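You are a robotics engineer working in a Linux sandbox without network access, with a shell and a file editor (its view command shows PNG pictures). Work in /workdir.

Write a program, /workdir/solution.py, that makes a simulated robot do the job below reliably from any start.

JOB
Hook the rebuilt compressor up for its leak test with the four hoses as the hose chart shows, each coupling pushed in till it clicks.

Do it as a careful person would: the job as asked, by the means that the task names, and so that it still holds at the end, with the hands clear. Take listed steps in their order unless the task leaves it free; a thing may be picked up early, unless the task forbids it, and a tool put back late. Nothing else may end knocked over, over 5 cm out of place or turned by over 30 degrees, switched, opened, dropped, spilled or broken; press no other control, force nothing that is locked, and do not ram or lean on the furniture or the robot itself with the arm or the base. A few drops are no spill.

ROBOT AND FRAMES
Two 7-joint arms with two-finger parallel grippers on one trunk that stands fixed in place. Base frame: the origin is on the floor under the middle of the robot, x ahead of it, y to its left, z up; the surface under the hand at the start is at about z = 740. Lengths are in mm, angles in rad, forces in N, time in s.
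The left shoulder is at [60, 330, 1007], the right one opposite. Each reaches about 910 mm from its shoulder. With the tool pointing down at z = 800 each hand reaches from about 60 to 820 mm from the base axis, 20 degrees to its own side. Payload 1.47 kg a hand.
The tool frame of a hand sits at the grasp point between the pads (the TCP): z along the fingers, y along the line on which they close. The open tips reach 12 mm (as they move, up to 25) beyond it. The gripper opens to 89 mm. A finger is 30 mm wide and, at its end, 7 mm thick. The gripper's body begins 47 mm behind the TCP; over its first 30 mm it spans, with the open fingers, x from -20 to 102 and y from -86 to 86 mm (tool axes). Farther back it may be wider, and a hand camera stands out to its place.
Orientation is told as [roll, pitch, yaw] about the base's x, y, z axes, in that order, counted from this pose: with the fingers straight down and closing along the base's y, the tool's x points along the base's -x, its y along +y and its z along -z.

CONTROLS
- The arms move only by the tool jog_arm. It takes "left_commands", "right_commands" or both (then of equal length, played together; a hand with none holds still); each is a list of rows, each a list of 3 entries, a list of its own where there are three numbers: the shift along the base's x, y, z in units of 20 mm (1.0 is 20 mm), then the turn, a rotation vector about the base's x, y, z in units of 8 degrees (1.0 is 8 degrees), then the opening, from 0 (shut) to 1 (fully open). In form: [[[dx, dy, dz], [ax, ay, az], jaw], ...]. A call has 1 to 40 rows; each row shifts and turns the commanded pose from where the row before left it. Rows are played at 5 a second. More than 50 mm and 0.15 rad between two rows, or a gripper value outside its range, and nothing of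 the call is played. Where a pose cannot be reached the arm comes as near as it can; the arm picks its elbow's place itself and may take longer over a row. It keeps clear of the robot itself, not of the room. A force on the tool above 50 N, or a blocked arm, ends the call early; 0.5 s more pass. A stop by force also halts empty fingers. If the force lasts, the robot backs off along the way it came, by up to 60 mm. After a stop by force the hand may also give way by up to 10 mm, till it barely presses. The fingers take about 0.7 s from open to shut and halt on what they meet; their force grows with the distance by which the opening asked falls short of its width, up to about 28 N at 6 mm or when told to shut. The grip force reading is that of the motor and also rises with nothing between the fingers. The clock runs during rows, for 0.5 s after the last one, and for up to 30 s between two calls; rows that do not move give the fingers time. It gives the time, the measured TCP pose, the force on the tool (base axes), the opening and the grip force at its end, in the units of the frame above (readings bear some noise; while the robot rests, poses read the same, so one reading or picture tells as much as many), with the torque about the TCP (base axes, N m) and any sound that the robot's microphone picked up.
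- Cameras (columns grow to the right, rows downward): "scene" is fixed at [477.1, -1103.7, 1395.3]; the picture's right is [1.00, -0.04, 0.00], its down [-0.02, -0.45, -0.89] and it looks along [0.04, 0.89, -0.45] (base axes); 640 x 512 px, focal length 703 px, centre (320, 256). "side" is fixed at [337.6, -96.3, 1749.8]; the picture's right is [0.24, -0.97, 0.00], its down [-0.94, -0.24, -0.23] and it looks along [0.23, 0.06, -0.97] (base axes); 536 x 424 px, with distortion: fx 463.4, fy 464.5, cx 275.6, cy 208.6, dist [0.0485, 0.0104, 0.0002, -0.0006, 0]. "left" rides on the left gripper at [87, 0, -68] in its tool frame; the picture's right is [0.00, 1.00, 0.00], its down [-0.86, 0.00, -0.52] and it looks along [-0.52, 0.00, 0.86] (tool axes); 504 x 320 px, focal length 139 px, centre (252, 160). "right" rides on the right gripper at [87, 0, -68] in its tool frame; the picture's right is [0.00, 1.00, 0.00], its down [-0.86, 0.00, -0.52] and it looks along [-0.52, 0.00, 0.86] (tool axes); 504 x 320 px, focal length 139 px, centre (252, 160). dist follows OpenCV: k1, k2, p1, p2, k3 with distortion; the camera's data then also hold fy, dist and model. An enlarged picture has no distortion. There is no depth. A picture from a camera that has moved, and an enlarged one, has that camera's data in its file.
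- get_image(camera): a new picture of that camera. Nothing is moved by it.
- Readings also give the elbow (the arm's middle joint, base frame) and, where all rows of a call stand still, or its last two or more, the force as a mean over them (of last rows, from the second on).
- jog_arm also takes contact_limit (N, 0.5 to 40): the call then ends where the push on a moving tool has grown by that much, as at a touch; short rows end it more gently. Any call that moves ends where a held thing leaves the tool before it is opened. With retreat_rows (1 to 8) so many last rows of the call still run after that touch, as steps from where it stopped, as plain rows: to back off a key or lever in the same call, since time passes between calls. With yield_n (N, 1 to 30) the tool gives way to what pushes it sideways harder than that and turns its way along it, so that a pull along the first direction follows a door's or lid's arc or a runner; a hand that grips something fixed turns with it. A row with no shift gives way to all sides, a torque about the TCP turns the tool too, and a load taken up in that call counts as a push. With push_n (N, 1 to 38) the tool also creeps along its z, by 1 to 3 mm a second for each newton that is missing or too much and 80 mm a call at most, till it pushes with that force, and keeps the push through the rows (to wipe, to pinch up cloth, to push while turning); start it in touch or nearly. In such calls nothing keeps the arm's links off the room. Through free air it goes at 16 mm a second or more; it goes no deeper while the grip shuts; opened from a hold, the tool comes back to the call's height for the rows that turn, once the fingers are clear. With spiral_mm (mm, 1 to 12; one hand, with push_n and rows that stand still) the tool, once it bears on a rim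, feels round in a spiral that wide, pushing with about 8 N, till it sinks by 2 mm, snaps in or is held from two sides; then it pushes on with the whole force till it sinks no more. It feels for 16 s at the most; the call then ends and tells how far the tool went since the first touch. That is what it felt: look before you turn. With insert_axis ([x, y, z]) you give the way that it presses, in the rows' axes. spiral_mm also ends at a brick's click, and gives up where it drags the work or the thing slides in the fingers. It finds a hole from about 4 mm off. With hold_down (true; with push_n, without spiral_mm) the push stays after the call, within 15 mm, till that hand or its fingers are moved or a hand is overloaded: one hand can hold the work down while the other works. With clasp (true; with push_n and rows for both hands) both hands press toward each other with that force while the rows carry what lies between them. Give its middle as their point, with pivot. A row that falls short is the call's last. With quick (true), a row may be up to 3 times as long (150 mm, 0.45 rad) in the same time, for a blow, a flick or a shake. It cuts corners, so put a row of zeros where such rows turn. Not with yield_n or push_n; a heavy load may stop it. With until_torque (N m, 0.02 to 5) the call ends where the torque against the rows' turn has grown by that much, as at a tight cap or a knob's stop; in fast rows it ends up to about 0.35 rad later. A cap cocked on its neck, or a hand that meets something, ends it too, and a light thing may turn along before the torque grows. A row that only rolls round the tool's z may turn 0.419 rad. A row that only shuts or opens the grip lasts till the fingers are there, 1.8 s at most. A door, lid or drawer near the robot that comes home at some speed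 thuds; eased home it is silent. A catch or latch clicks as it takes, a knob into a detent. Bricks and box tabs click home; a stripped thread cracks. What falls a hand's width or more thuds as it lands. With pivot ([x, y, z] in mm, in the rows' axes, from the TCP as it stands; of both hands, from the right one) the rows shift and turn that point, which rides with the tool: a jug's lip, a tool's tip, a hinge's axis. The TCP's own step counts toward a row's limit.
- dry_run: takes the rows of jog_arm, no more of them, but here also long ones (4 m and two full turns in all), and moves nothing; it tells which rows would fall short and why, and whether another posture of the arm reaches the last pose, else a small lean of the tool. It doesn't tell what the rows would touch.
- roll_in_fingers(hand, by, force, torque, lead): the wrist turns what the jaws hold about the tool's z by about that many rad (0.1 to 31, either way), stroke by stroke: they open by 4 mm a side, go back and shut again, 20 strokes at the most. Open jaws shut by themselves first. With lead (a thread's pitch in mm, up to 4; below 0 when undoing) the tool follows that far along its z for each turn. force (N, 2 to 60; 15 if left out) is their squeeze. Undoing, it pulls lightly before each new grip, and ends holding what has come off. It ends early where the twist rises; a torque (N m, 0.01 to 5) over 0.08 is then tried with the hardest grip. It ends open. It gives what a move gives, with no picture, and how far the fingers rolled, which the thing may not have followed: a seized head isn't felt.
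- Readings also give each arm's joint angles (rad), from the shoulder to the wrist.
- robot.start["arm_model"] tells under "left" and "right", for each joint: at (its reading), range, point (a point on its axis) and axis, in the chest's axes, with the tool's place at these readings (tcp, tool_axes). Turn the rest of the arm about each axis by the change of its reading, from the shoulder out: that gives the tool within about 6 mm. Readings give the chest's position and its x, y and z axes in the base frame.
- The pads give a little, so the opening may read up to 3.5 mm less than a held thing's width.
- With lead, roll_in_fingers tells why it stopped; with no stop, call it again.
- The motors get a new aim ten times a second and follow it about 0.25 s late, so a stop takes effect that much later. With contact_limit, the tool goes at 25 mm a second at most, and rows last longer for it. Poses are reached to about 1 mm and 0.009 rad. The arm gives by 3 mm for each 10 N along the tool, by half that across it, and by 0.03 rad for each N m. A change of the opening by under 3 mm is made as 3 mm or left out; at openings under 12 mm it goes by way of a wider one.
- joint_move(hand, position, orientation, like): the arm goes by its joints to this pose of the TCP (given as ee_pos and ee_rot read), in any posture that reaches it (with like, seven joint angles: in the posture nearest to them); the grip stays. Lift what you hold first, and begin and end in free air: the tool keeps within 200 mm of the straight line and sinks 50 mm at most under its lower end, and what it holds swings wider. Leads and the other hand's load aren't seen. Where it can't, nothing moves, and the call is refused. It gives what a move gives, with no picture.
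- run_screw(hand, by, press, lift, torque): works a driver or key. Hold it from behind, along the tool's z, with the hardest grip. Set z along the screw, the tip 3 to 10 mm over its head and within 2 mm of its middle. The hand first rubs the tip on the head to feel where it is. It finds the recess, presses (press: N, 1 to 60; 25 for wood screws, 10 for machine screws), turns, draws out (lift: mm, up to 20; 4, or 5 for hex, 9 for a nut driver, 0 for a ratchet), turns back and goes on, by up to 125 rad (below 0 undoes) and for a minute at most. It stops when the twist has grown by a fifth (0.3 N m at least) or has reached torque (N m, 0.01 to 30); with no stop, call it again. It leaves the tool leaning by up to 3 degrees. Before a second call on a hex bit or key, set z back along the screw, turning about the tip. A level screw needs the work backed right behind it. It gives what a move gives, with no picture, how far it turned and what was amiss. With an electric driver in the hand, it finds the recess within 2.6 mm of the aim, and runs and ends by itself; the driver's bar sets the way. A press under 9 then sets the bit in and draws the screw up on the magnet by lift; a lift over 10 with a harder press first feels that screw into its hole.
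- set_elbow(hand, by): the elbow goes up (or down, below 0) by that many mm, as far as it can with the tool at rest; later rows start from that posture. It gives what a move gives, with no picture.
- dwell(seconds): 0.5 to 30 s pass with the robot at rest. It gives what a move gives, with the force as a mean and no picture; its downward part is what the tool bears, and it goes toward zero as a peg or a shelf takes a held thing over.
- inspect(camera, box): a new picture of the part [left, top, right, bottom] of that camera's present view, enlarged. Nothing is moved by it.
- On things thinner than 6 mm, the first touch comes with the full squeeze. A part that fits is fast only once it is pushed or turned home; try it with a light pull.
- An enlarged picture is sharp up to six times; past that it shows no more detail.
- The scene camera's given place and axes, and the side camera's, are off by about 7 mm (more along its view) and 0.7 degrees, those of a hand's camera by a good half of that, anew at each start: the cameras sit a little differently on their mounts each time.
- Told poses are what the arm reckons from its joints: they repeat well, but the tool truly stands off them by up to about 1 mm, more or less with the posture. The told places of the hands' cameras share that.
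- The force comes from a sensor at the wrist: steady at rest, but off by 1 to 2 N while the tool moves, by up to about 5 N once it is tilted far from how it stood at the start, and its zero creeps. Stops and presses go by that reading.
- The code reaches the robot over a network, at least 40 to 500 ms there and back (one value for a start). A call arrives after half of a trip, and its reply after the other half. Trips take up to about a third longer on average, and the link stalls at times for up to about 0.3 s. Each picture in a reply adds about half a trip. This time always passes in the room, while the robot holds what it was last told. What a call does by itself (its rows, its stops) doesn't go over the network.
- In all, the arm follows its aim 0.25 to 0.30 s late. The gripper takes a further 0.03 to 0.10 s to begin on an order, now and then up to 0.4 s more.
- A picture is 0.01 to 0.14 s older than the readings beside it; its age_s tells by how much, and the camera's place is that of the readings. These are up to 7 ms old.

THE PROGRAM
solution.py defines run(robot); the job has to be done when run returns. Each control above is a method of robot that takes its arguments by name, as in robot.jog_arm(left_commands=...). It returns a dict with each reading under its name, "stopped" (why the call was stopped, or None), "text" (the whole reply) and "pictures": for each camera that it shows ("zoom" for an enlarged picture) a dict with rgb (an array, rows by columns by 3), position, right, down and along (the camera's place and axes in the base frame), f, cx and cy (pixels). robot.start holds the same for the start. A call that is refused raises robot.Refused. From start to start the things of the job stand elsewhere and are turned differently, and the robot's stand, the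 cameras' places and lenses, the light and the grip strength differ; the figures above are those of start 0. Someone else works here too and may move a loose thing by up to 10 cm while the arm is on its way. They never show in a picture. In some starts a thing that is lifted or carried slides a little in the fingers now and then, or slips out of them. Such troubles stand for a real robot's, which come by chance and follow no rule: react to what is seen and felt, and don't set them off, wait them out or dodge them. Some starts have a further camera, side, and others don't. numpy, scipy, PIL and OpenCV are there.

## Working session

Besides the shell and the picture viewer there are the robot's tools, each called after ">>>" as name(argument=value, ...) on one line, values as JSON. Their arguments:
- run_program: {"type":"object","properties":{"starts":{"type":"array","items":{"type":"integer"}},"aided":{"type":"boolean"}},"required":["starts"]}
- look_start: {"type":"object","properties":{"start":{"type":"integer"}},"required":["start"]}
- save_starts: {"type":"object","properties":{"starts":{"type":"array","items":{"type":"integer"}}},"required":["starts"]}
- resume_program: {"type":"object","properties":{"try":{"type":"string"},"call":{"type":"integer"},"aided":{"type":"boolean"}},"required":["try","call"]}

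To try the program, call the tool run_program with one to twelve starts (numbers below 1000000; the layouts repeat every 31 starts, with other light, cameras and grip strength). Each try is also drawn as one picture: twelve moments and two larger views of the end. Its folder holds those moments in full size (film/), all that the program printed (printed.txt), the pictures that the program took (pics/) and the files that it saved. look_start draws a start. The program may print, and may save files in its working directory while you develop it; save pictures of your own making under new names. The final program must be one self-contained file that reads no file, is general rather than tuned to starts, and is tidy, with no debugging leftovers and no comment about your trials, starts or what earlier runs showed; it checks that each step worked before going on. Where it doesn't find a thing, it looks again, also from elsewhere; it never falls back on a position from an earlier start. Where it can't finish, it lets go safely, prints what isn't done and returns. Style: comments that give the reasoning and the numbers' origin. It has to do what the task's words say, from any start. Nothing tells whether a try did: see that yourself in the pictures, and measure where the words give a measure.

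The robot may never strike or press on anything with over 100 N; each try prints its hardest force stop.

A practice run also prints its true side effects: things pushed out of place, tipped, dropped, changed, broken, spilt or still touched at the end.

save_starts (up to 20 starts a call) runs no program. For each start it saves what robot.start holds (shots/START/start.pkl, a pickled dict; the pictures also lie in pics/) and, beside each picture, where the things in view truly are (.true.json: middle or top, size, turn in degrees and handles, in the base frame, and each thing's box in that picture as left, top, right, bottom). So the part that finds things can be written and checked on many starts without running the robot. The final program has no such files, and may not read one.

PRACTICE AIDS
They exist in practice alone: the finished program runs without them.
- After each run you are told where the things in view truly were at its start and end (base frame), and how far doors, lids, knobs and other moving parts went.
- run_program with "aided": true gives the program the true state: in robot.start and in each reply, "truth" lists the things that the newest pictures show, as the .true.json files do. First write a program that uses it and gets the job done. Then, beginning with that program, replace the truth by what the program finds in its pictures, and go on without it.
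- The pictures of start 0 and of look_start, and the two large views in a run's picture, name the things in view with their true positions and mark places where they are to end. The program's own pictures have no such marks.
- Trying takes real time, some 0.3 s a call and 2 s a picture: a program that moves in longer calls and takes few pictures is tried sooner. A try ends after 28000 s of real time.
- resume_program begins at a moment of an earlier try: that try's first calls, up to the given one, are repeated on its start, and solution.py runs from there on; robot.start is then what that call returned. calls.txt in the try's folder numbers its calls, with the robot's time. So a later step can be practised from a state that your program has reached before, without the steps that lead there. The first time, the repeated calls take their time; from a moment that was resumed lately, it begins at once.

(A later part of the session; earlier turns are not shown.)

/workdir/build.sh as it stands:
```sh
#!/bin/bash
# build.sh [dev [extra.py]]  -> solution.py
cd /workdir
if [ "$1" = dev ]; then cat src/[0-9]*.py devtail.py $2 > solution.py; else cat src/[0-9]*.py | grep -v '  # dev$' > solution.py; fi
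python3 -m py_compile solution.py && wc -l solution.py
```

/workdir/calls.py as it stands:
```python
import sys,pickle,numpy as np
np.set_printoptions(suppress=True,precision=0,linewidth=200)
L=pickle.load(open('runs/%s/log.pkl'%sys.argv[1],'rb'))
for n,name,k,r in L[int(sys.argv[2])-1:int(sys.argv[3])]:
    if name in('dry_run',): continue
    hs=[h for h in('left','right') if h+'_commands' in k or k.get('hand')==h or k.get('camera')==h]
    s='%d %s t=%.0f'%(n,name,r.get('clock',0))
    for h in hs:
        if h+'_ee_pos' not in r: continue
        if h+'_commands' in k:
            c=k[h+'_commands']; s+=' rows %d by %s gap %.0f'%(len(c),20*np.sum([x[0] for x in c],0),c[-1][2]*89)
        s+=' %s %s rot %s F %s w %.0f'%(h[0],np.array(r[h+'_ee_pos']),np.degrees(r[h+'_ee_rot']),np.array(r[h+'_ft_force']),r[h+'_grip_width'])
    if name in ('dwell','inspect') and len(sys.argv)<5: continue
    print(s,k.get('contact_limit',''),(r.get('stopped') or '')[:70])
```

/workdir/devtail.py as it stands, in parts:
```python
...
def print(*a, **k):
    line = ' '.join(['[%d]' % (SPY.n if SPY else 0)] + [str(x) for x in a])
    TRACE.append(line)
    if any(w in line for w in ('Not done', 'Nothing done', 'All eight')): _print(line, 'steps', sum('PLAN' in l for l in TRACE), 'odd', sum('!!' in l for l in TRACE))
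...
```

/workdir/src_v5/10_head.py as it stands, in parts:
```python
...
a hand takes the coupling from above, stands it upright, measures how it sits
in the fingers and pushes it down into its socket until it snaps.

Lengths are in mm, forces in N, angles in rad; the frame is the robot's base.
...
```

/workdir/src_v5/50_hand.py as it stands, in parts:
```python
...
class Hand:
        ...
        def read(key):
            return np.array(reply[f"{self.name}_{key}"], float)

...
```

```bash
cd /workdir && python3 - <<'E'
import glob,re,collections
tot=collections.Counter(); sl=collections.Counter()
for f in sorted(glob.glob('runs/01[6-9]_*/trace.txt')):
    T=open(f).read().split('=====')
    out=[]
    for s in T:
        m=re.search(r'pick (\w+) \[(.*?)\] (\S+) (\S+).*?tilt (\d+)/',s); w=re.search(r'width (\S+) .*depth (\S+)',s)
        if not m or not w or float(w[1])<13: continue
        kind='flat' if int(m[5])>78 else 'tilt'
        slip='left the tool' in s
        tot[kind]+=1; sl[kind]+=slip
        r=re.search(r'row (\d+)[^\n]*held thing',s)
        if slip: out.append('%s %s w%s d%s r%s'%(re.search(r'PLAN \w+ \w+ (\w+)',s)[1],m[5],w[1],w[2],r and r[1]))
    if out: print(f[5:-10],out)
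print(tot,sl)
E
python3 calls.py 019_start32 345 349 | cut -c1-260
```

```text
016_start11 ['HIGH 90 w16.3 d1.1 r5']
016_start8 ['HIGH 90 w16.5 d-0.9 r9']
017_start15 ['D 65 w17.2 d2.0 r7']
017_start17 ['VAC 89 w16.4 d0.1 r2', 'LOW 26 w17.1 d2.0 r4']
017_start19 ['S 54 w16.8 d2.0 r7']
017_start20 ['HIGH 91 w16.4 d-0.6 r3']
017_start6 ['S 90 w16.5 d-0.4 r2']
018_start20 ['INLET 67 w17.2 d2.0 r4']
019_start17 ['S 56 w17.1 d2.0 r2']
019_start32 ['S 56 w16.9 d2.0 r2', 'D 60 w17.3 d2.0 r9', 'D 64 w16.9 d2.0 r8']
019_start58 ['D 63 w17.3 d2.0 r4']
Counter({'tilt': 199, 'flat': 176}) Counter({'tilt': 9, 'flat': 5})
346 jog_arm t=688 rows 9 by [ 18.  -0. -40.] gap 28 r [ 452. -385.  777.] rot [  17.   16. -132.] F [ 0.  1. -0.] w 28 10 
347 jog_arm t=689 rows 2 by [0. 0. 0.] gap 0 r [ 453. -385.  777.] rot [  17.   15. -132.] F [-0.  0. -0.] w 17  
348 jog_arm t=695 rows 21 by [214.  64. 176.] gap 0 r [ 496. -360.  892.] rot [  24.   38. -148.] F [ 0.  1. -0.] w 0 15.0 stopped in row 9 (right hand): the held thing left the tool; the comma
349 jog_arm t=712 rows 23 by [-147.   38.  159.] gap 0 r [ 349. -322. 1050.] rot [  18.   16. -132.] F [-0.  1. -0.] w 0 15.0 
```

```bash
cd /workdir && python3 - <<'E'
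p='src/10_head.py'; s=open(p).read()
s=s.replace('''in the fingers and pushes it down into its socket until it snaps.
''','''in the fingers and pushes it down into its socket until it snaps.  An end that
lies too near a unit to be taken like that is first raked or tugged out.
''')
open(p,'w').write(s)
E
./build.sh && awk 'length>118{print FILENAME": "FNR": "length}' solution.py; python3 -m pyflakes solution.py 2>&1 | head; python3 - <<'E'
import re,ast
s=open('/workdir/solution.py').read(); t=ast.parse(s)
names=set()
for n in ast.walk(t):
    if isinstance(n,(ast.FunctionDef,ast.ClassDef)): names.add(n.name)
    if isinstance(n,ast.Name) and isinstance(n.ctx,ast.Store): names.add(n.id)
    if isinstance(n,ast.Attribute) and isinstance(n.ctx,ast.Store): names.add(n.attr)
    if isinstance(n,ast.arg): names.add(n.arg)
print([n for n in names if len(re.findall(r'\b%s\b'%n,s))<2])
for f in ast.walk(t):
    if isinstance(f,ast.FunctionDef):
        st={n.id for n in ast.walk(f) if isinstance(n,ast.Name) and isinstance(n.ctx,ast.Store)}|{a.arg for a in f.args.args}
        ld={n.id for n in ast.walk(f) if isinstance(n,ast.Name) and isinstance(n.ctx,ast.Load)}
        u=st-ld-{'_','self'}
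        if u: print(f.name,u)
E
./build.sh dev
```

```text
1346 solution.py
solution.py: 1049: 119
python3.13: No module named pyflakes
['run']
1421 solution.py
```

>>> run_program(starts=[64,66,67,70,71,72,73,74,75,76,77,81], aided=true)

```text
start 64: the program ran to its end; ended at 1190 s after 543 calls; force stops 0; side effects: none; picture: runs/021_start64/film.png
truly, at the start (base frame, mm): green hose middle [537.0, 221.0, 748.0]; green coupling middle [592.0, 16.0, 749.0], turned -158.0 degrees; green coupling middle [499.0, 430.0, 748.0], turned -173.0 degrees; yellow hose middle [555.0, 196.0, 745.0]; yellow coupling middle [534.0, -71.0, 748.0], turned 25.0 degrees; yellow coupling middle [556.0, 462.0, 748.0], turned -135.0 degrees; blue hose middle [607.0, 134.0, 745.0]; blue coupling middle [602.0, 382.0, 748.0], turned -156.0 degrees; blue coupling middle [613.0, -113.0, 748.0], turned 23.0 degrees; red hose middle [506.0, 21.0, 745.0]; red coupling middle [490.0, 278.0, 748.0], turned -145.0 degrees; red coupling middle [513.0, -236.0, 748.0], turned 20.0 degrees; sight glass middle [525.0, 525.0, 758.0], turned -90.0 degrees; high-side valve middle [585.0, 525.0, 766.0], turned -90.0 degrees; high-side gauge middle [660.0, 525.0, 792.0], turned -90.0 degrees
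truly, at the end (base frame, mm): green hose middle [676.0, 216.0, 924.0]; green coupling middle [675.0, 175.0, 804.0], turned 93.0 degrees; green coupling middle [675.0, 270.0, 823.0], turned -115.0 degrees; yellow hose middle [685.0, 249.0, 956.0]; yellow coupling middle [675.0, 125.0, 804.0], turned -170.0 degrees; yellow coupling middle [675.0, 385.0, 856.0], turned -45.0 degrees; blue hose middle [685.0, -38.0, 964.0]; blue coupling middle [675.0, 75.0, 804.0], turned -127.0 degrees; blue coupling middle [675.0, -176.0, 902.0], turned 64.0 degrees; red hose middle [688.0, -87.0, 970.0]; red coupling middle [675.0, 25.0, 804.0], turned -175.0 degrees; red coupling middle [675.0, -224.0, 902.0], turned 65.0 degrees; sight glass middle [525.0, 525.0, 758.0], turned -90.0 degrees; high-side valve middle [585.0, 525.0, 766.0], turned -90.0 degrees; high-side gauge middle [660.0, 525.0, 792.0], turned -90.0 degrees; suction cap middle [505.0, -580.0, 748.0], turned 90.0 degrees
[543] All eight couplings have clicked in. steps 10 odd 1

start 66: the program ran to its end; ended at 1259 s after 543 calls; force stops 0; side effects: none; picture: runs/021_start66/film.png
truly, at the start (base frame, mm): green hose middle [605.0, 136.0, 749.0]; green coupling middle [632.0, -74.0, 749.0], turned -79.0 degrees; green coupling middle [605.0, 348.0, 748.0], turned -172.0 degrees; yellow hose middle [470.0, 57.0, 745.0]; yellow coupling middle [466.0, -211.0, 748.0], turned 15.0 degrees; yellow coupling middle [475.0, 324.0, 748.0], turned -159.0 degrees; blue hose middle [609.0, -27.0, 745.0]; blue coupling middle [609.0, 221.0, 748.0], turned -165.0 degrees; blue coupling middle [606.0, -274.0, 748.0], turned -3.0 degrees; red hose middle [551.0, -90.0, 745.0]; red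 coupling middle [510.0, 163.0, 748.0], turned -155.0 degrees; red coupling middle [609.0, -341.0, 748.0], turned 37.0 degrees; sight glass middle [525.0, 475.0, 758.0], turned -90.0 degrees
truly, at the end (base frame, mm): green hose middle [677.0, 164.0, 924.0]; green coupling middle [675.0, 125.0, 804.0], turned 133.0 degrees; green coupling middle [675.0, 220.0, 823.0], turned -160.0 degrees; yellow hose middle [683.0, 198.0, 956.0]; yellow coupling middle [675.0, 75.0, 804.0], turned 179.0 degrees; yellow coupling middle [675.0, 335.0, 856.0], turned -63.0 degrees; blue hose middle [691.0, -92.0, 963.0]; blue coupling middle [675.0, 25.0, 804.0], turned -175.0 degrees; blue coupling middle [675.0, -226.0, 902.0], turned 27.0 degrees; red hose middle [684.0, -137.0, 971.0]; red coupling middle [675.0, -25.0, 804.0], turned -179.0 degrees; red coupling middle [675.0, -274.0, 902.0], turned 72.0 degrees; sight glass middle [525.0, 475.0, 758.0], turned -90.0 degrees; high-side valve middle [585.0, 475.0, 766.0], turned -90.0 degrees; high-side gauge middle [660.0, 475.0, 792.0], turned -90.0 degrees; high-side handwheel middle [490.0, 585.0, 748.0], turned 90.0 degrees
[543] All eight couplings have clicked in. steps 11 odd 1

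start 67: the program ran to its end; ended at 1340 s after 544 calls; force stops 0; side effects: none; picture: runs/021_start67/film.png
truly, at the start (base frame, mm): green hose middle [605.0, 194.0, 745.0]; green coupling middle [606.0, -18.0, 748.0], turned 14.0 degrees; green coupling middle [604.0, 407.0, 748.0], turned -165.0 degrees; yellow hose middle [551.0, 156.0, 745.0]; yellow coupling middle [595.0, -108.0, 748.0], turned 25.0 degrees; yellow coupling middle [507.0, 420.0, 748.0], turned -150.0 degrees; blue hose middle [657.0, -24.0, 745.0]; blue coupling middle [667.0, 223.0, 748.0], turned -165.0 degrees; blue coupling middle [648.0, -272.0, 748.0], turned 11.0 degrees; red hose middle [534.0, 58.0, 745.0]; red coupling middle [495.0, 313.0, 748.0], turned -153.0 degrees; red coupling middle [573.0, -196.0, 748.0], turned 24.0 degrees; sight glass middle [575.0, 525.0, 758.0], turned -90.0 degrees
truly, at the end (base frame, mm): green hose middle [729.0, 214.0, 924.0]; green coupling middle [725.0, 175.0, 804.0], turned 148.0 degrees; green coupling middle [725.0, 271.0, 823.0], turned -160.0 degrees; yellow hose middle [737.0, 251.0, 956.0]; yellow coupling middle [725.0, 126.0, 804.0], turned -168.0 degrees; yellow coupling middle [725.0, 385.0, 856.0], turned -61.0 degrees; blue hose middle [736.0, -40.0, 964.0]; blue coupling middle [725.0, 75.0, 804.0], turned -170.0 degrees; blue coupling middle [725.0, -176.0, 902.0], turned 45.0 degrees; red hose middle [738.0, -87.0, 970.0]; red coupling middle [725.0, 25.0, 804.0], turned -173.0 degrees; red coupling middle [725.0, -224.0, 902.0], turned 77.0 degrees; sight glass middle [575.0, 525.0, 758.0], turned -90.0 degrees; suction cap middle [555.0, -580.0, 748.0], turned 90.0 degrees; high-side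 valve middle [635.0, 525.0, 766.0], turned -90.0 degrees; high-side gauge middle [710.0, 525.0, 792.0], turned -90.0 degrees
[544] All eight couplings have clicked in. steps 10 odd 0

start 70: the program ran to its end; ended at 1182 s after 528 calls; force stops 0; side effects: none; picture: runs/021_start70/film.png
truly, at the start (base frame, mm): green hose middle [619.0, 207.0, 745.0]; green coupling middle [599.0, -5.0, 748.0], turned 8.0 degrees; green coupling middle [639.0, 418.0, 748.0], turned -171.0 degrees; yellow hose middle [492.0, 196.0, 745.0]; yellow coupling middle [445.0, -67.0, 748.0], turned 5.0 degrees; yellow coupling middle [541.0, 460.0, 748.0], turned -170.0 degrees; blue hose middle [664.0, -32.0, 745.0]; blue coupling middle [663.0, 216.0, 748.0], turned -162.0 degrees; blue coupling middle [666.0, -279.0, 748.0], turned 14.0 degrees; red hose middle [529.0, 92.0, 745.0]; red coupling middle [544.0, 349.0, 748.0], turned -165.0 degrees; red coupling middle [513.0, -165.0, 748.0], turned 11.0 degrees; sight glass middle [575.0, 525.0, 758.0], turned -90.0 degrees; high-side valve middle [635.0, 525.0, 766.0], turned -90.0 degrees; high-side gauge middle [710.0, 525.0, 792.0], turned -90.0 degrees; high-side handwheel middle [540.0, 635.0, 748.0], turned 90.0 degrees
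truly, at the end (base frame, mm): green hose middle [732.0, 217.0, 924.0]; green coupling middle [725.0, 175.0, 804.0], turned -163.0 degrees; green coupling middle [725.0, 270.0, 823.0], turned -119.0 degrees; yellow hose middle [724.0, 244.0, 956.0]; yellow coupling middle [725.0, 125.0, 804.0], turned 92.0 degrees; yellow coupling middle [725.0, 385.0, 856.0], turned -160.0 degrees; blue hose middle [736.0, -40.0, 964.0]; blue coupling middle [725.0, 75.0, 804.0], turned -170.0 degrees; blue coupling middle [725.0, -176.0, 902.0], turned 42.0 degrees; red hose middle [738.0, -87.0, 970.0]; red coupling middle [725.0, 25.0, 804.0], turned -174.0 degrees; red coupling middle [725.0, -224.0, 902.0], turned 54.0 degrees; sight glass middle [575.0, 525.0, 758.0], turned -90.0 degrees; suction cap middle [555.0, -580.0, 748.0], turned 90.0 degrees; high-side valve middle [635.0, 525.0, 766.0], turned -90.0 degrees; high-side gauge middle [710.0, 525.0, 792.0], turned -90.0 degrees
[528] All eight couplings have clicked in. steps 11 odd 1

start 71: the program ran to its end; ended at 1183 s after 528 calls; force stops 0; side effects: none; picture: runs/021_start71/film.png
truly, at the start (base frame, mm): green hose middle [561.0, 31.0, 749.0]; green coupling middle [594.0, -179.0, 748.0], turned -171.0 degrees; green coupling middle [528.0, 241.0, 748.0], turned -174.0 degrees; yellow hose middle [439.0, -58.0, 745.0]; yellow coupling middle [444.0, -325.0, 748.0], turned 17.0 degrees; yellow coupling middle [435.0, 210.0, 748.0], turned -157.0 degrees; blue hose middle [610.0, -128.0, 745.0]; blue coupling middle [616.0, 120.0, 748.0], turned -161.0 degrees; blue coupling middle [607.0, -375.0, 748.0], turned 16.0 degrees; red hose middle [588.0, 22.0, 745.0];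 red coupling middle [611.0, 278.0, 748.0], turned -2.0 degrees; red coupling middle [532.0, -227.0, 748.0], turned -20.0 degrees; sight glass middle [525.0, 425.0, 758.0], turned -90.0 degrees; high-side valve middle [585.0, 425.0, 766.0], turned -90.0 degrees; high-side gauge middle [660.0, 425.0, 792.0], turned -90.0 degrees
truly, at the end (base frame, mm): green hose middle [673.0, 119.0, 924.0]; green coupling middle [675.0, 75.0, 804.0], turned 50.0 degrees; green coupling middle [675.0, 170.0, 823.0], turned -75.0 degrees; yellow hose middle [684.0, 149.0, 956.0]; yellow coupling middle [675.0, 25.0, 804.0], turned 180.0 degrees; yellow coupling middle [675.0, 285.0, 856.0], turned -32.0 degrees; blue hose middle [686.0, -140.0, 965.0]; blue coupling middle [675.0, -25.0, 804.0], turned 180.0 degrees; blue coupling middle [675.0, -276.0, 902.0], turned 66.0 degrees; red hose middle [687.0, -189.0, 971.0]; red coupling middle [675.0, -75.0, 804.0], turned 135.0 degrees; red coupling middle [675.0, -324.0, 902.0], turned 110.0 degrees; sight glass middle [525.0, 425.0, 758.0], turned -90.0 degrees; high-side valve middle [585.0, 425.0, 766.0], turned -90.0 degrees; high-side handwheel middle [490.0, 535.0, 748.0], turned 90.0 degrees; high-side gauge middle [660.0, 425.0, 792.0], turned -90.0 degrees
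[528] All eight couplings have clicked in. steps 11 odd 1

start 72: the program ran to its end; ended at 1191 s after 499 calls; force stops 0; side effects: none; picture: runs/021_start72/film.png
truly, at the start (base frame, mm): green hose middle [575.0, 129.0, 745.0]; green coupling middle [574.0, -83.0, 748.0], turned 32.0 degrees; green coupling middle [579.0, 342.0, 748.0], turned -95.0 degrees; yellow hose middle [524.0, 154.0, 745.0]; yellow coupling middle [535.0, -111.0, 748.0], turned 7.0 degrees; yellow coupling middle [475.0, 416.0, 748.0], turned -141.0 degrees; blue hose middle [597.0, -59.0, 745.0]; blue coupling middle [586.0, 188.0, 748.0], turned -151.0 degrees; blue coupling middle [607.0, -307.0, 748.0], turned 25.0 degrees; red hose middle [478.0, 61.0, 747.0]; red coupling middle [579.0, 293.0, 758.0], turned -57.0 degrees; red coupling middle [449.0, -190.0, 748.0], turned 22.0 degrees; sight glass middle [525.0, 425.0, 758.0], turned -90.0 degrees; high-side valve middle [585.0, 425.0, 766.0], turned -90.0 degrees; high-side gauge middle [660.0, 425.0, 792.0], turned -90.0 degrees
truly, at the end (base frame, mm): green hose middle [675.0, 114.0, 924.0]; green coupling middle [675.0, 75.0, 804.0], turned 86.0 degrees; green coupling middle [675.0, 171.0, 823.0], turned -164.0 degrees; yellow hose middle [685.0, 149.0, 956.0]; yellow coupling middle [675.0, 25.0, 804.0], turned 179.0 degrees; yellow coupling middle [675.0, 285.0, 856.0], turned -64.0 degrees; blue hose middle [686.0, -139.0, 964.0]; blue coupling middle [675.0, -25.0, 804.0], turned -179.0 degrees; blue coupling middle [675.0, -276.0, 902.0], turned 63.0 degrees; red hose middle [688.0, -184.0, 970.0]; red coupling middle [675.0, -75.0, 804.0], turned -133.0 degrees; red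 coupling middle [675.0, -324.0, 902.0], turned -7.0 degrees; sight glass middle [525.0, 425.0, 758.0], turned -90.0 degrees; high-side valve middle [585.0, 425.0, 766.0], turned -90.0 degrees; high-side handwheel middle [490.0, 535.0, 748.0], turned 90.0 degrees; high-side gauge middle [660.0, 425.0, 792.0], turned -90.0 degrees
[499] All eight couplings have clicked in. steps 10 odd 0

start 73: the program ran to its end; ended at 1273 s after 519 calls; force stops 0; side effects: none; picture: runs/021_start73/film.png
truly, at the start (base frame, mm): green hose middle [568.0, 126.0, 745.0]; green coupling middle [540.0, -85.0, 748.0], turned 6.0 degrees; green coupling middle [597.0, 336.0, 748.0], turned -173.0 degrees; yellow hose middle [424.0, -79.0, 745.0]; yellow coupling middle [454.0, -345.0, 748.0], turned 22.0 degrees; yellow coupling middle [394.0, 187.0, 748.0], turned -153.0 degrees; blue hose middle [594.0, -79.0, 745.0]; blue coupling middle [609.0, 168.0, 748.0], turned -166.0 degrees; blue coupling middle [581.0, -326.0, 748.0], turned 10.0 degrees; red hose middle [502.0, 8.0, 745.0]; red coupling middle [526.0, 265.0, 748.0], turned -167.0 degrees; red coupling middle [478.0, -248.0, 748.0], turned 10.0 degrees; sight glass middle [525.0, 425.0, 758.0], turned -90.0 degrees; high-side valve middle [585.0, 425.0, 766.0], turned -90.0 degrees; high-side gauge middle [660.0, 425.0, 792.0], turned -90.0 degrees
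truly, at the end (base frame, mm): green hose middle [676.0, 114.0, 924.0]; green coupling middle [675.0, 75.0, 804.0], turned 97.0 degrees; green coupling middle [675.0, 170.0, 823.0], turned -165.0 degrees; yellow hose middle [685.0, 150.0, 956.0]; yellow coupling middle [675.0, 25.0, 804.0], turned 179.0 degrees; yellow coupling middle [675.0, 285.0, 856.0], turned -18.0 degrees; blue hose middle [685.0, -139.0, 965.0]; blue coupling middle [675.0, -25.0, 804.0], turned -179.0 degrees; blue coupling middle [675.0, -276.0, 902.0], turned 73.0 degrees; red hose middle [688.0, -188.0, 970.0]; red coupling middle [675.0, -75.0, 804.0], turned -180.0 degrees; red coupling middle [675.0, -324.0, 902.0], turned 61.0 degrees; sight glass middle [525.0, 425.0, 758.0], turned -90.0 degrees; high-side valve middle [585.0, 425.0, 766.0], turned -90.0 degrees; high-side handwheel middle [490.0, 535.0, 748.0], turned 90.0 degrees; high-side gauge middle [660.0, 425.0, 792.0], turned -90.0 degrees
[519] All eight couplings have clicked in. steps 9 odd 1

start 74: the program ran to its end; ended at 2281 s after 918 calls; force stops 0; side effects: none; picture: runs/021_start74/film.png
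truly, at the start (base frame, mm): green hose middle [603.0, 55.0, 745.0]; green coupling middle [613.0, -158.0, 748.0], turned 18.0 degrees; green coupling middle [591.0, 267.0, 748.0], turned -165.0 degrees; yellow hose middle [462.0, 184.0, 745.0]; yellow coupling middle [468.0, -84.0, 748.0], turned 17.0 degrees; yellow coupling middle [457.0, 451.0, 748.0], turned -157.0 degrees; blue hose middle [546.0, 89.0, 745.0]; blue coupling middle [536.0, 334.0, 748.0], turned -138.0 degrees; blue coupling middle [501.0, -152.0, 748.0], turned -5.0 degrees; red hose middle [565.0, -42.0, 747.0]; red coupling middle [519.0, 211.0, 748.0], turned 56.0 degrees; red coupling middle [610.0, -296.0, 748.0], turned 36.0 degrees; sight glass middle [525.0, 475.0, 758.0], turned -90.0 degrees
truly, at the end (base frame, mm): green hose middle [683.0, 167.0, 924.0]; green coupling middle [675.0, 125.0, 804.0], turned 179.0 degrees; green coupling middle [675.0, 220.0, 823.0], turned -102.0 degrees; yellow hose middle [684.0, 198.0, 956.0]; yellow coupling middle [675.0, 75.0, 804.0], turned -173.0 degrees; yellow coupling middle [675.0, 335.0, 856.0], turned -72.0 degrees; blue hose middle [688.0, -88.0, 965.0]; blue coupling middle [675.0, 25.0, 804.0], turned -173.0 degrees; blue coupling middle [675.0, -226.0, 902.0], turned 129.0 degrees; red hose middle [682.0, -137.0, 971.0]; red coupling middle [675.0, -25.0, 804.0], turned 177.0 degrees; red coupling middle [675.0, -274.0, 902.0], turned 76.0 degrees; sight glass middle [525.0, 475.0, 758.0], turned -90.0 degrees; high-side valve middle [585.0, 475.0, 766.0], turned -90.0 degrees; high-side gauge middle [660.0, 475.0, 792.0], turned -90.0 degrees; high-side handwheel middle [490.0, 585.0, 748.0], turned 90.0 degrees
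[918] All eight couplings have clicked in. steps 11 odd 1

start 75: the program ran to its end; ended at 2015 s after 851 calls; force stops 0; side effects: none; picture: runs/021_start75/film.png
truly, at the start (base frame, mm): green hose middle [549.0, 85.0, 745.0]; green coupling middle [536.0, -127.0, 748.0], turned 13.0 degrees; green coupling middle [550.0, 297.0, 748.0], turned -158.0 degrees; yellow hose middle [452.0, 158.0, 745.0]; yellow coupling middle [451.0, -109.0, 748.0], turned 16.0 degrees; yellow coupling middle [453.0, 426.0, 748.0], turned -159.0 degrees; blue hose middle [583.0, -31.0, 745.0]; blue coupling middle [607.0, 215.0, 748.0], turned -158.0 degrees; blue coupling middle [556.0, -277.0, 748.0], turned 16.0 degrees; red hose middle [513.0, 51.0, 745.0]; red coupling middle [498.0, 308.0, 748.0], turned -156.0 degrees; red coupling middle [528.0, -206.0, 748.0], turned 23.0 degrees
truly, at the end (base frame, mm): green hose middle [783.0, 207.0, 863.0]; green coupling middle [675.0, 125.0, 804.0], turned -172.0 degrees; green coupling middle [910.0, 312.0, 760.0], turned 78.0 degrees; yellow hose middle [686.0, 200.0, 956.0]; yellow coupling middle [675.0, 75.0, 804.0], turned 179.0 degrees; yellow coupling middle [675.0, 335.0, 856.0], turned -31.0 degrees; blue hose middle [688.0, -91.0, 964.0]; blue coupling middle [675.0, 25.0, 804.0], turned -175.0 degrees; blue coupling middle [675.0, -226.0, 902.0], turned 26.0 degrees; red hose middle [689.0, -138.0, 970.0]; red coupling middle [675.0, -25.0, 804.0], turned -179.0 degrees; red coupling middle [675.0, -274.0, 902.0], turned 67.0 degrees; sight glass middle [525.0, 475.0, 758.0], turned -90.0 degrees; high-side valve middle [585.0, 475.0, 766.0], turned -90.0 degrees; high-side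 gauge middle [660.0, 475.0, 792.0], turned -90.0 degrees; high-side handwheel middle [490.0, 585.0, 748.0], turned 90.0 degrees
[851] Not done: green hose at N2 steps 9 odd 1

start 76: the program ran to its end; ended at 1284 s after 563 calls; force stops 0; side effects: none; picture: runs/021_start76/film.png
truly, at the start (base frame, mm): green hose middle [529.0, 58.0, 745.0]; green coupling middle [536.0, -154.0, 748.0], turned 16.0 degrees; green coupling middle [522.0, 271.0, 748.0], turned -163.0 degrees; yellow hose middle [435.0, 60.0, 745.0]; yellow coupling middle [452.0, -207.0, 748.0], turned 19.0 degrees; yellow coupling middle [420.0, 327.0, 748.0], turned -155.0 degrees; blue hose middle [571.0, -70.0, 745.0]; blue coupling middle [610.0, 175.0, 749.0], turned 81.0 degrees; blue coupling middle [532.0, -314.0, 749.0], turned -100.0 degrees; red hose middle [560.0, -8.0, 748.0]; red coupling middle [549.0, 250.0, 748.0], turned -179.0 degrees; red coupling middle [575.0, -265.0, 748.0], turned -173.0 degrees; sight glass middle [525.0, 375.0, 758.0], turned -90.0 degrees
truly, at the end (base frame, mm): green hose middle [680.0, 67.0, 924.0]; green coupling middle [675.0, 25.0, 804.0], turned 180.0 degrees; green coupling middle [675.0, 120.0, 823.0], turned -92.0 degrees; yellow hose middle [685.0, 99.0, 956.0]; yellow coupling middle [675.0, -25.0, 804.0], turned 176.0 degrees; yellow coupling middle [675.0, 235.0, 856.0], turned -61.0 degrees; blue hose middle [674.0, -183.0, 965.0]; blue coupling middle [675.0, -75.0, 804.0], turned 1.0 degrees; blue coupling middle [675.0, -326.0, 902.0], turned -115.0 degrees; red hose middle [678.0, -232.0, 970.0]; red coupling middle [675.0, -125.0, 804.0], turned 13.0 degrees; red coupling middle [675.0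, -374.0, 902.0], turned 70.0 degrees; sight glass middle [525.0, 375.0, 758.0], turned -90.0 degrees; high-side handwheel middle [490.0, 485.0, 748.0], turned 90.0 degrees; high-side valve middle [585.0, 375.0, 766.0], turned -90.0 degrees; high-side gauge middle [660.0, 375.0, 792.0], turned -90.0 degrees
[563] All eight couplings have clicked in. steps 12 odd 1

start 77: the program ran to its end; ended at 1188 s after 501 calls; force stops 0; side effects: none; picture: runs/021_start77/film.png
truly, at the start (base frame, mm): green hose middle [566.0, 95.0, 745.0]; green coupling middle [569.0, -118.0, 748.0], turned 14.0 degrees; green coupling middle [563.0, 307.0, 748.0], turned -165.0 degrees; yellow hose middle [439.0, 95.0, 745.0]; yellow coupling middle [463.0, -171.0, 748.0], turned 21.0 degrees; yellow coupling middle [416.0, 362.0, 748.0], turned -153.0 degrees; blue hose middle [598.0, -40.0, 745.0]; blue coupling middle [589.0, 207.0, 748.0], turned -160.0 degrees; blue coupling middle [607.0, -288.0, 748.0], turned 15.0 degrees; red hose middle [527.0, -98.0, 745.0]; red coupling middle [511.0, 159.0, 748.0], turned -159.0 degrees; red coupling middle [542.0, -355.0, 748.0], turned 18.0 degrees
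truly, at the end (base frame, mm): green hose middle [677.0, 113.0, 924.0]; green coupling middle [675.0, 75.0, 804.0], turned 125.0 degrees; green coupling middle [675.0, 170.0, 823.0], turned -164.0 degrees; yellow hose middle [687.0, 151.0, 956.0]; yellow coupling middle [675.0, 25.0, 804.0], turned 179.0 degrees; yellow coupling middle [675.0, 285.0, 856.0], turned -29.0 degrees; blue hose middle [685.0, -139.0, 964.0]; blue coupling middle [675.0, -25.0, 804.0], turned -179.0 degrees; blue coupling middle [675.0, -276.0, 902.0], turned 69.0 degrees; red hose middle [687.0, -187.0, 971.0]; red coupling middle [675.0, -75.0, 804.0], turned -179.0 degrees; red coupling middle [675.0, -324.0, 902.0], turned 75.0 degrees; sight glass middle [525.0, 425.0, 758.0], turned -90.0 degrees; high-side valve middle [585.0, 425.0, 766.0], turned -90.0 degrees; high-side handwheel middle [490.0, 535.0, 748.0], turned 90.0 degrees; high-side gauge middle [660.0, 425.0, 792.0], turned -90.0 degrees
[501] All eight couplings have clicked in. steps 10 odd 0

start 81: the program ran to its end; ended at 1055 s after 476 calls; force stops 0; side effects: none; picture: runs/021_start81/film.png
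truly, at the start (base frame, mm): green hose middle [548.0, 87.0, 745.0]; green coupling middle [548.0, -125.0, 748.0], turned 14.0 degrees; green coupling middle [547.0, 300.0, 748.0], turned -165.0 degrees; yellow hose middle [422.0, 55.0, 745.0]; yellow coupling middle [421.0, -211.0, 748.0], turned 15.0 degrees; yellow coupling middle [395.0, 321.0, 748.0], turned -147.0 degrees; blue hose middle [589.0, -49.0, 745.0]; blue coupling middle [612.0, 197.0, 748.0], turned -167.0 degrees; blue coupling middle [567.0, -296.0, 748.0], turned 9.0 degrees; red hose middle [495.0, -64.0, 745.0]; red coupling middle [519.0, 192.0, 748.0], turned -161.0 degrees; red coupling middle [467.0, -320.0, 748.0], turned 14.0 degrees; sight glass middle [525.0, 425.0, 758.0], turned -90.0 degrees; high-side valve middle [585.0, 425.0, 766.0], turned -90.0 degrees; high-side gauge middle [660.0, 425.0, 792.0], turned -90.0 degrees
truly, at the end (base frame, mm): green hose middle [676.0, 114.0, 924.0]; green coupling middle [675.0, 75.0, 804.0], turned 97.0 degrees; green coupling middle [675.0, 170.0, 823.0], turned -165.0 degrees; yellow hose middle [685.0, 148.0, 956.0]; yellow coupling middle [675.0, 25.0, 804.0], turned 180.0 degrees; yellow coupling middle [675.0, 285.0, 856.0], turned -61.0 degrees; blue hose middle [684.0, -139.0, 966.0]; blue coupling middle [675.0, -25.0, 804.0], turned 136.0 degrees; blue coupling middle [675.0, -275.0, 902.0], turned 121.0 degrees; red hose middle [687.0, -187.0, 970.0]; red coupling middle [675.0, -75.0, 804.0], turned -180.0 degrees; red coupling middle [675.0, -324.0, 902.0], turned 57.0 degrees; sight glass middle [525.0, 425.0, 758.0], turned -90.0 degrees; high-side valve middle [585.0, 425.0, 766.0], turned -90.0 degrees; high-side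 handwheel middle [490.0, 535.0, 748.0], turned 90.0 degrees; high-side gauge middle [660.0, 425.0, 792.0], turned -90.0 degrees
[476] All eight couplings have clicked in. steps 9 odd 1
```

```bash
cd /workdir; for r in 75 74; do grep -E "PLAN|!!|loose|out of|Not done" runs/021_start$r/trace.txt | sed -E "s/\.0//g; s/, \[[-0-9., ]*\]\)//g; s/[(']//g" | cut -c1-210 | head -50; echo; done
```

```text
[71] loose [yellow, [453, -109, 746], yellow, [454, 426, 747], green, [537, -128, 747], green, [552, 298, 747], blue, [608, 216, 747], blue, [556, -278, 749], red, [500, 308, 747], red, [529, -207, 748]]
[73] PLAN left green N2 Grip 75
[135] loose [yellow, [453, -110, 747], yellow, [455, 426, 747], green, [602, -36, 757], blue, [609, 215, 746], blue, [556, -278, 749], red, [500, 308, 746], red, [529, -207, 748]]
[137] out of reach right GAS 65
[140] out of reach right GAS 66
[143] PLAN left green GAS Grip 69
[187] loose [yellow, [452, -110, 747], yellow, [455, 426, 747], blue, [609, 215, 746], blue, [556, -279, 749], red, [500, 308, 746], red, [529, -207, 748]]
[203] loose [yellow, [452, -110, 747], yellow, [455, 426, 747], blue, [608, 215, 747], blue, [556, -279, 749], red, [500, 308, 746], red, [529, -207, 748]]
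[231] loose [yellow, [453, -110, 747], yellow, [455, 426, 747], green, [692, 123, 785], blue, [608, 215, 746], blue, [557, -279, 748], red, [500, 309, 746], red, [529, -208, 748]]
[233] PLAN left red HIGH Grip 82
[277] loose [yellow, [453, -110, 747], yellow, [454, 426, 747], blue, [608, 215, 747], blue, [556, -278, 749], red, [521, -379, 756]]
[293] loose [yellow, [453, -110, 747], yellow, [454, 426, 747], blue, [607, 215, 747], blue, [556, -278, 749], red, [521, -379, 756]]
[321] loose [yellow, [453, -110, 747], yellow, [455, 426, 746], blue, [608, 215, 746], blue, [557, -279, 749], red, [521, -379, 756]]
[323] PLAN right red D Grip 4
[367] loose [yellow, [453, -109, 746], yellow, [455, 426, 746], blue, [609, 215, 746], blue, [556, -278, 749]]
[383] loose [yellow, [453, -109, 746], yellow, [455, 426, 746], blue, [608, 215, 747], blue, [556, -278, 749]]
[411] loose [yellow, [453, -110, 746], yellow, [455, 426, 746], blue, [608, 215, 746], blue, [557, -279, 748]]
[413] PLAN left blue LOW Grip 83
[459] loose [yellow, [452, -110, 747], yellow, [455, 426, 747], blue, [545, -315, 757]]
[475] loose [yellow, [452, -110, 747], yellow, [455, 426, 747], blue, [545, -315, 757]]
[503] loose [yellow, [453, -110, 746], yellow, [455, 426, 747], blue, [545, -315, 756]]
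[505] PLAN right blue S Grip 4
[514]    !! jog_arm [stopped in row 4 right hand): the held thing left the tool; the commanded pose is now the measured one]
[533] loose [yellow, [452, -110, 746], yellow, [455, 426, 747], blue, [554, -332, 756]]
[549] loose [yellow, [452, -110, 746], yellow, [455, 426, 747], blue, [554, -332, 756]]
[577] loose [yellow, [453, -110, 746], yellow, [455, 426, 747], green, [691, 123, 787], blue, [554, -332, 756]]
[579] PLAN right blue S Grip 6
[623] loose [yellow, [452, -110, 747], yellow, [455, 426, 746]]
[639] loose [yellow, [452, -110, 747], yellow, [455, 426, 746]]
[667] loose [yellow, [453, -110, 746], yellow, [455, 426, 746]]
[669] PLAN right yellow VAC Grip 94
[715] loose [yellow, [459, 420, 750]]
[731] loose [yellow, [459, 420, 750]]
[759] loose [yellow, [459, 420, 750]]
[761] PLAN left yellow INLET Grip 8
[807] loose []
[823] loose []
[851] loose []
[851] Not done: green hose at N2

[71] loose [yellow, [468, -83, 747], yellow, [458, 452, 748], green, [613, -158, 749], green, [592, 267, 748], blue, [536, 334, 747], blue, [502, -152, 747], red, [610, -296, 749], red, [519, 212, 747]]
[73] PLAN right green GAS Grip 77
[118] loose [yellow, [468, -83, 747], yellow, [458, 451, 748], green, [610, 412, 759], blue, [536, 334, 748], blue, [502, -152, 747], red, [611, -296, 749], red, [520, 211, 747]]
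[120] PLAN left green N2 Grip 9
[165] loose [yellow, [458, 452, 748], yellow, [468, -83, 746], blue, [536, 334, 747], blue, [502, -152, 747], red, [610, -296, 749], red, [520, 211, 747]]
[167] PLAN left yellow VAC Grip 91
[212] loose [yellow, [473, 432, 752], blue, [502, -152, 747], red, [610, -296, 749], red, [520, 211, 746]]
[214] PLAN left yellow INLET Grip 11
[259] loose [blue, [536, 334, 747], blue, [502, -152, 747], red, [610, -296, 749], red, [520, 211, 746]]
[261] PLAN left blue LOW Grip 110
[309] loose [blue, [449, -178, 747], red, [619, -347, 750], red, [530, 157, 747]]
[311] PLAN right blue S Grip 8
[421] loose [red, [418, 151, 747], red, [531, -349, 751]]
[437] loose [red, [418, 151, 747], red, [531, -349, 751]]
[465] loose [blue, [449, -178, 749], red, [531, -349, 750], red, [418, 151, 747]]
[467] PLAN right blue S Grip 19
[568] loose [red, [469, -360, 750], red, [550, 144, 748]]
[584] loose [red, [550, 144, 748], red, [469, -360, 750]]
[612] loose [blue, [449, -180, 750], red, [550, 144, 748], red, [469, -361, 749]]
[614] PLAN right blue S Grip 37
[712] loose [blue, [453, -181, 751], red, [563, 134, 747], red, [463, -367, 750]]
[714] PLAN right blue S Grip 52
[762] loose []
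[777]    !! jog_arm [heard: thud]
[778] loose []
[806] loose [red, [458, -164, 747]]
[808] PLAN right red HIGH Grip 145
[853] loose []
[869] loose [red, [583, -407, 755]]
[871] PLAN right red D Grip 4
```

View /workdir/runs/021_start75/film.png

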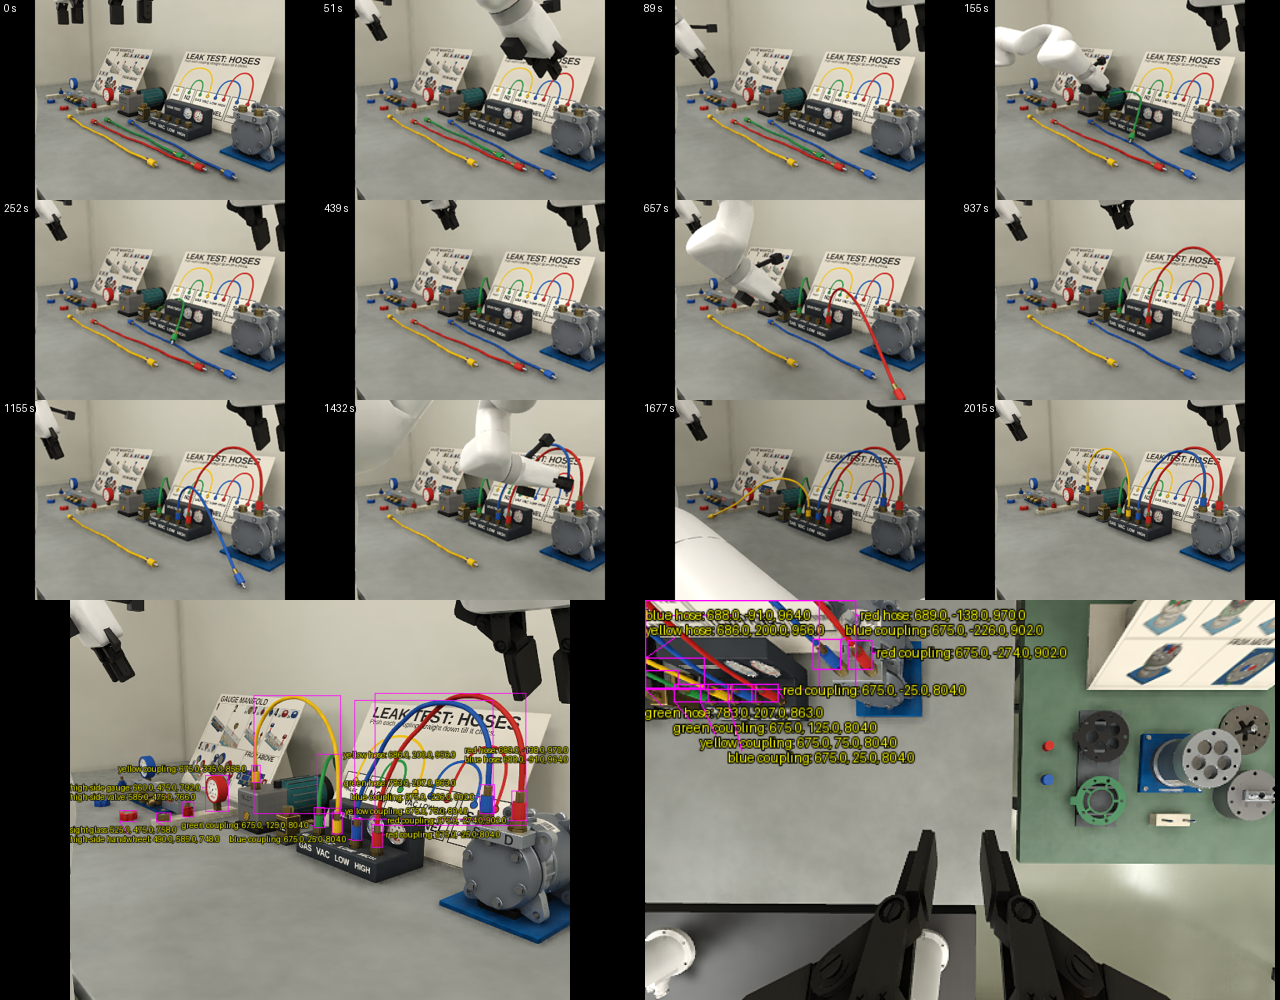

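```bash
cd /workdir && sed -n '/^\[73\] PLAN/,/^\[187\] loose/p' runs/021_start75/trace.txt | grep -v "\] go " | grep -v "\]    [a-z]" | cut -c1-300; echo; sed -n '/^\[311\] PLAN/,/^\[421\] loose/p' runs/021_start74/trace.txt | grep -v "\] go " | cut -c1-210; head -12 runs/021_start74/trace.txt | grep -E "INLET|mounts|tips" | cut -c1-330
```

```text
[73] PLAN left green N2 Grip 75
[79] pick left [ 0.   -0.03 -1.  ] 0.26 28.0 [-0.71 -1.39  1.81] [-0.02  1.    0.  ] [0.06 0.07] ERR [ 1.11 -1.52  0.59] tilt 90/90
[79] flat -0.6 ERR [ 1.11 -0.84 -0.02] tilt 90/90
[81] width 16.4 [ 0.4  0.8 -0.1] [0.58 0.46 0.65] depth -0.1
[84] score 0.89 slide -2.8 tip 0.44
[84] held [-5.88  0.   22.74] 0.25 seen [-7.84  0.   20.74] 0.69 hole None ERR [-6.44 -2.97  3.27] tilt 24/53
[87] score 1.65 slide 0.2 tip 0.01
[87] held [-7.84  0.   20.74] 0.69 seen [-7.7   0.   20.88] 0.70 hole None ERR [-4.51 -2.65  5.89] tilt 0/77
[104] push 23.2/-0 20.6/1 17.5/0 15.0/3 14.4/5 14.3/11 14.2/15 14.0/17 13.9/21 13.9/26 13.8/29 13.7/34 13.7/38 13.7/41 13.6/45 [-1.9  2.7 44.9] False stuck bent [0.01 2.45 0.44] wrist 931 [ 2.27 -1.38 -1.66  2.12 -2.33  1.47  1.71] [ 285.9  517.1 1058.7]
[107] eased [ 1.21 -0.42 13.73] [ 2.4 -1.2  2.8] [ 0.31 -0.31  0.33]
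[111] shoulder width 0.0 [-1.6  1.1  0.4] [-0.65 -0.05  0.25]
[115] shoulder width 0.0 [-2.   1.2  0. ] [0.05 0.05 0.15]
[119] =====
[135] loose [('yellow', [453.0, -110.0, 747.0], [-0.0, -1.0, 0.1]), ('yellow', [455.0, 426.0, 747.0], [0.0, 1.0, -0.0]), ('green', [602.0, -36.0, 757.0], [-0.7, -0.4, -0.6]), ('blue', [609.0, 215.0, 746.0], [0.1, 1.0, -0.0]), ('blue', [556.0, -278.0, 749.0], [-0.1, -1.0, -0.0]), ('red', [500.0, 308.
[137] out of reach right GAS 65
[140] out of reach right GAS 66
[143] PLAN left green GAS Grip 69
[149] pick left [ 0.32  0.55 -0.77] 0.26 28.0 [-1.85 -0.41  0.71] [-0.74 -0.39 -0.56] [0.07 0.06] ERR [ 0.25 -1.22 -0.42] tilt 56/56
[151] width 16.7 [-0.1  1.8  0.3] [-0.23 -0.28 -0.17] depth 2.0
[154] score 1.80 slide -0.4 tip -0.01
[154] held [-6.43 -0.   20.23] 0.26 seen [-6.71  0.   19.94] 0.25 hole [-1.83 -2.    0.  ] ERR [-0.6  -2.69  0.31] tilt 0/0
[165] push 23.2/-1 21.9/2 20.7/6 17.9/6 17.3/9 16.5/14 16.1/16 15.4/21 11.6/14 [-0.5 -1.  14.3] True snapped bent [ 0.14  1.14 -0.1 ] wrist 849 [-0.34  0.95  0.95  2.12 -2.58  1.44  2.35] [ 316.1  375.9 1150.9]
[167] eased [-0.28  0.02 11.05] [-1.3  1.4  4.5] [0.14 0.09 0.27]
[171] =====
[187] loose [('yellow', [452.0, -110.0, 747.0], [-0.0, -1.0, 0.0]), ('yellow', [455.0, 426.0, 747.0], [0.0, 1.0, -0.0]), ('blue', [609.0, 215.0, 746.0], [0.1, 1.0, 0.0]), ('blue', [556.0, -279.0, 749.0], [-0.1, -1.0, -0.0]), ('red', [500.0, 308.0, 746.0], [-0.1, 1.0, -0.0]), ('red', [529.0, -207.0, 

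[311] PLAN right blue S Grip 8
[317] pick right [ 0.04  0.01 -1.  ] 0.26 28.0 [-1.88  0.13  0.45] [-0.99 -0.16  0.01] [0.12 0.16] ERR [-0.23  0.08 -0.49] tilt 90/90
[317] flat 0.8 ERR [0.74 0.21 0.36] tilt 90/90
[319] width 16.5 [-0.2  0.6  0.5] [0.18 0.22 0.12] depth -0.2
[322] score 2.03 slide -2.0 tip -0.30
[322] held [-6.38  0.   22.56] 0.26 seen [-7.77  0.   21.13] -0.04 hole [-0.06 -0.01  0.  ] ERR [-2.07  1.2  -0.09] tilt 17/0
[325] score 1.65 slide -2.4 tip -0.15
[325] held [-7.77  0.   21.13] -0.04 seen [-9.41  0.   19.38] -0.19 hole [-0.31  0.24  0.  ] ERR [-2.75  1.69 -1.74] tilt 21/4
[328] score 1.66 slide 0.2 tip -0.01
[328] held [-9.41  0.   19.38] -0.19 seen [-9.28  0.   19.53] -0.20 hole [-0.16  0.28  0.  ] ERR [-3.17  1.2  -1.8 ] tilt 22/4
[338] push 22.0/0 19.3/0 15.6/0 13.2/0 9.8/0 9.0/5 9.0/10 9.0/14 [-1.4 -1.6 13.7] False astray bent [ 0.17  0.85 -0.1 ] wrist 928 [ 2.43 -0.8  -1.95  2.25 -2.49  1.43  2.26] [ 261.  -438.  1198.2]
[339] eased [ 9.06 -2.75  8.93] [ 0.6 -1.   4.3] [0.04 0.11 0.23]
[342] score 1.91 slide 0.8 tip 0.09
[342] held [-9.28  0.   19.53] -0.20 seen [-8.74  0.   20.12] -0.11 hole [-0.25  0.09  0.  ] ERR [-2.97  1.18 -1.53] tilt 17/4
[345] score 1.96 slide 0.6 tip 0.02
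[345] held [-8.74  0.   20.12] -0.11 seen [-8.33  0.   20.56] -0.09 hole [-0.1   0.17  0.  ] ERR [-2.63  1.8  -1.44] tilt 16/4
[352] push 22.8/0 22.4/5 22.4/9 22.4/13 22.4/18 [-2.5 -1.5 18.3] False astray bent [-0.1   1.01 -0.13] wrist 938 [ 2.42 -0.76 -1.92  2.26 -2.48  1.42  2.26] [ 253.9 -437.  1206. ]
[354] eased [ 6.11 -1.87 22.45] [0.8 0.8 3.5] [-0.23  0.2  -0.15]
[357] score 1.96 slide -0.0 tip 0.03
[357] held [-7.39  0.   19.69] -0.09 seen [-7.39  0.   19.69] -0.06 hole [-0.23  0.1   0.  ] ERR [-3.18  1.08 -0.12] tilt 14/4
[367] push 23.4/0 20.3/-0 17.8/0 14.7/0 11.4/1 10.9/4 11.0/9 11.0/13 [-1.4 -1.2 13.1] False astray bent [0.26 0.28 0.16] wrist 927 [ 2.44 -0.79 -1.96  2.25 -2.49  1.43  2.27] [ 262.1 -436.1 1198. ]
[368] eased [ 9.21 -1.8  10.98] [1.6 0.4 4. ] [ 0.03  0.11 -0.11]
[371] score 2.01 slide -0.0 tip 0.00
[371] held [-7.39  0.   19.69] -0.06 seen [-7.39  0.   19.69] -0.06 hole [-0.2   0.34  0.  ] ERR [-2.61  1.6   0.03] tilt 14/4
[377] push 23.6/-0 23.5/5 23.4/9 23.4/14 [-2.  -1.5 13.9] False astray bent [0.11 1.07 0.26] wrist 940 [ 2.41 -0.76 -1.92  2.27 -2.46  1.42  2.26] [ 251.9 -435.  1208. ]
[378] eased [ 2.97 -1.73 23.45] [1.4 0.5 3.6] [0.11 0.2  0.05]
[381] score 2.01 slide -0.2 tip -0.02
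[381] held [-7.43  0.   19.72] -0.06 seen [-7.56  0.   19.57] -0.08 hole [-0.15  0.18  0.  ] ERR [-2.77  1.11  0.44] tilt 15/4
[387] push 23.7/0 23.3/6 23.3/10 23.3/15 [-3.7 -1.1 14.8] False astray bent [0.3  0.62 0.05] wrist 939 [ 2.44 -0.76 -1.93  2.26 -2.46  1.43  2.27] [ 255.1 -432.1 1206.9]
[388] eased [ 6.43  1.45 23.39] [0.9 0.4 3.6] [0.04 0.11 0.06]
[391] score 2.00 slide 0.2 tip 0.01
[391] held [-7.39  0.   19.41] -0.08 seen [-7.25  0.   19.56] -0.07 hole [-0.28  0.13  0.  ] ERR [-3.08  1.37 -0.46] tilt 15/4
[397] push 23.9/0 23.6/6 23.7/10 23.6/15 [-2.7 -1.7 14.7] False astray bent [0.21 1.02 0.36] wrist 940 [ 2.4  -0.76 -1.92  2.27 -2.47  1.41  2.25] [ 251.9 -438.8 1207. ]
[398] eased [ 6.3  -4.27 23.91] [0.4 0.6 4. ] [-0.14  0.05  0.07]
[405] =====
[421] loose [('red', [418.0, 151.0, 747.0], [-0.2, 1.0, 0.0]), ('red', [531.0, -349.0, 751.0], [0.3, -1.0, -0.1])]
[4] tips [[-11.05 -17.07]
[9] tips [[-6.27 10.76]
[50] {'INLET': [675.8, 335.1, 844.4], 'GAS': [675.5, 125.3, 792.0], 'VAC': [675.5, 75.3, 792.0], 'LOW': [675.4, 25.2, 791.9], 'HIGH': [675.5, -24.9, 791.9], 'S': [675.6, -225.7, 890.3], 'D': [675.7, -273.6, 890.5], 'N2': [675.7, 220.3, 811.2]}
[50] mounts [(array([ 3.88,  2.67, -7.18]), array([-0.04, -0.24, -0.14])), (array([ 0.95, -2.22,  2.16]), array([-0.19,  0.09,  0.4 ]))]
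[55] {'yellow': ['INLET', 'VAC'], 'green': ['N2', 'GAS'], 'blue': ['LOW', 'S'], 'red': ['HIGH', 'D']}
```

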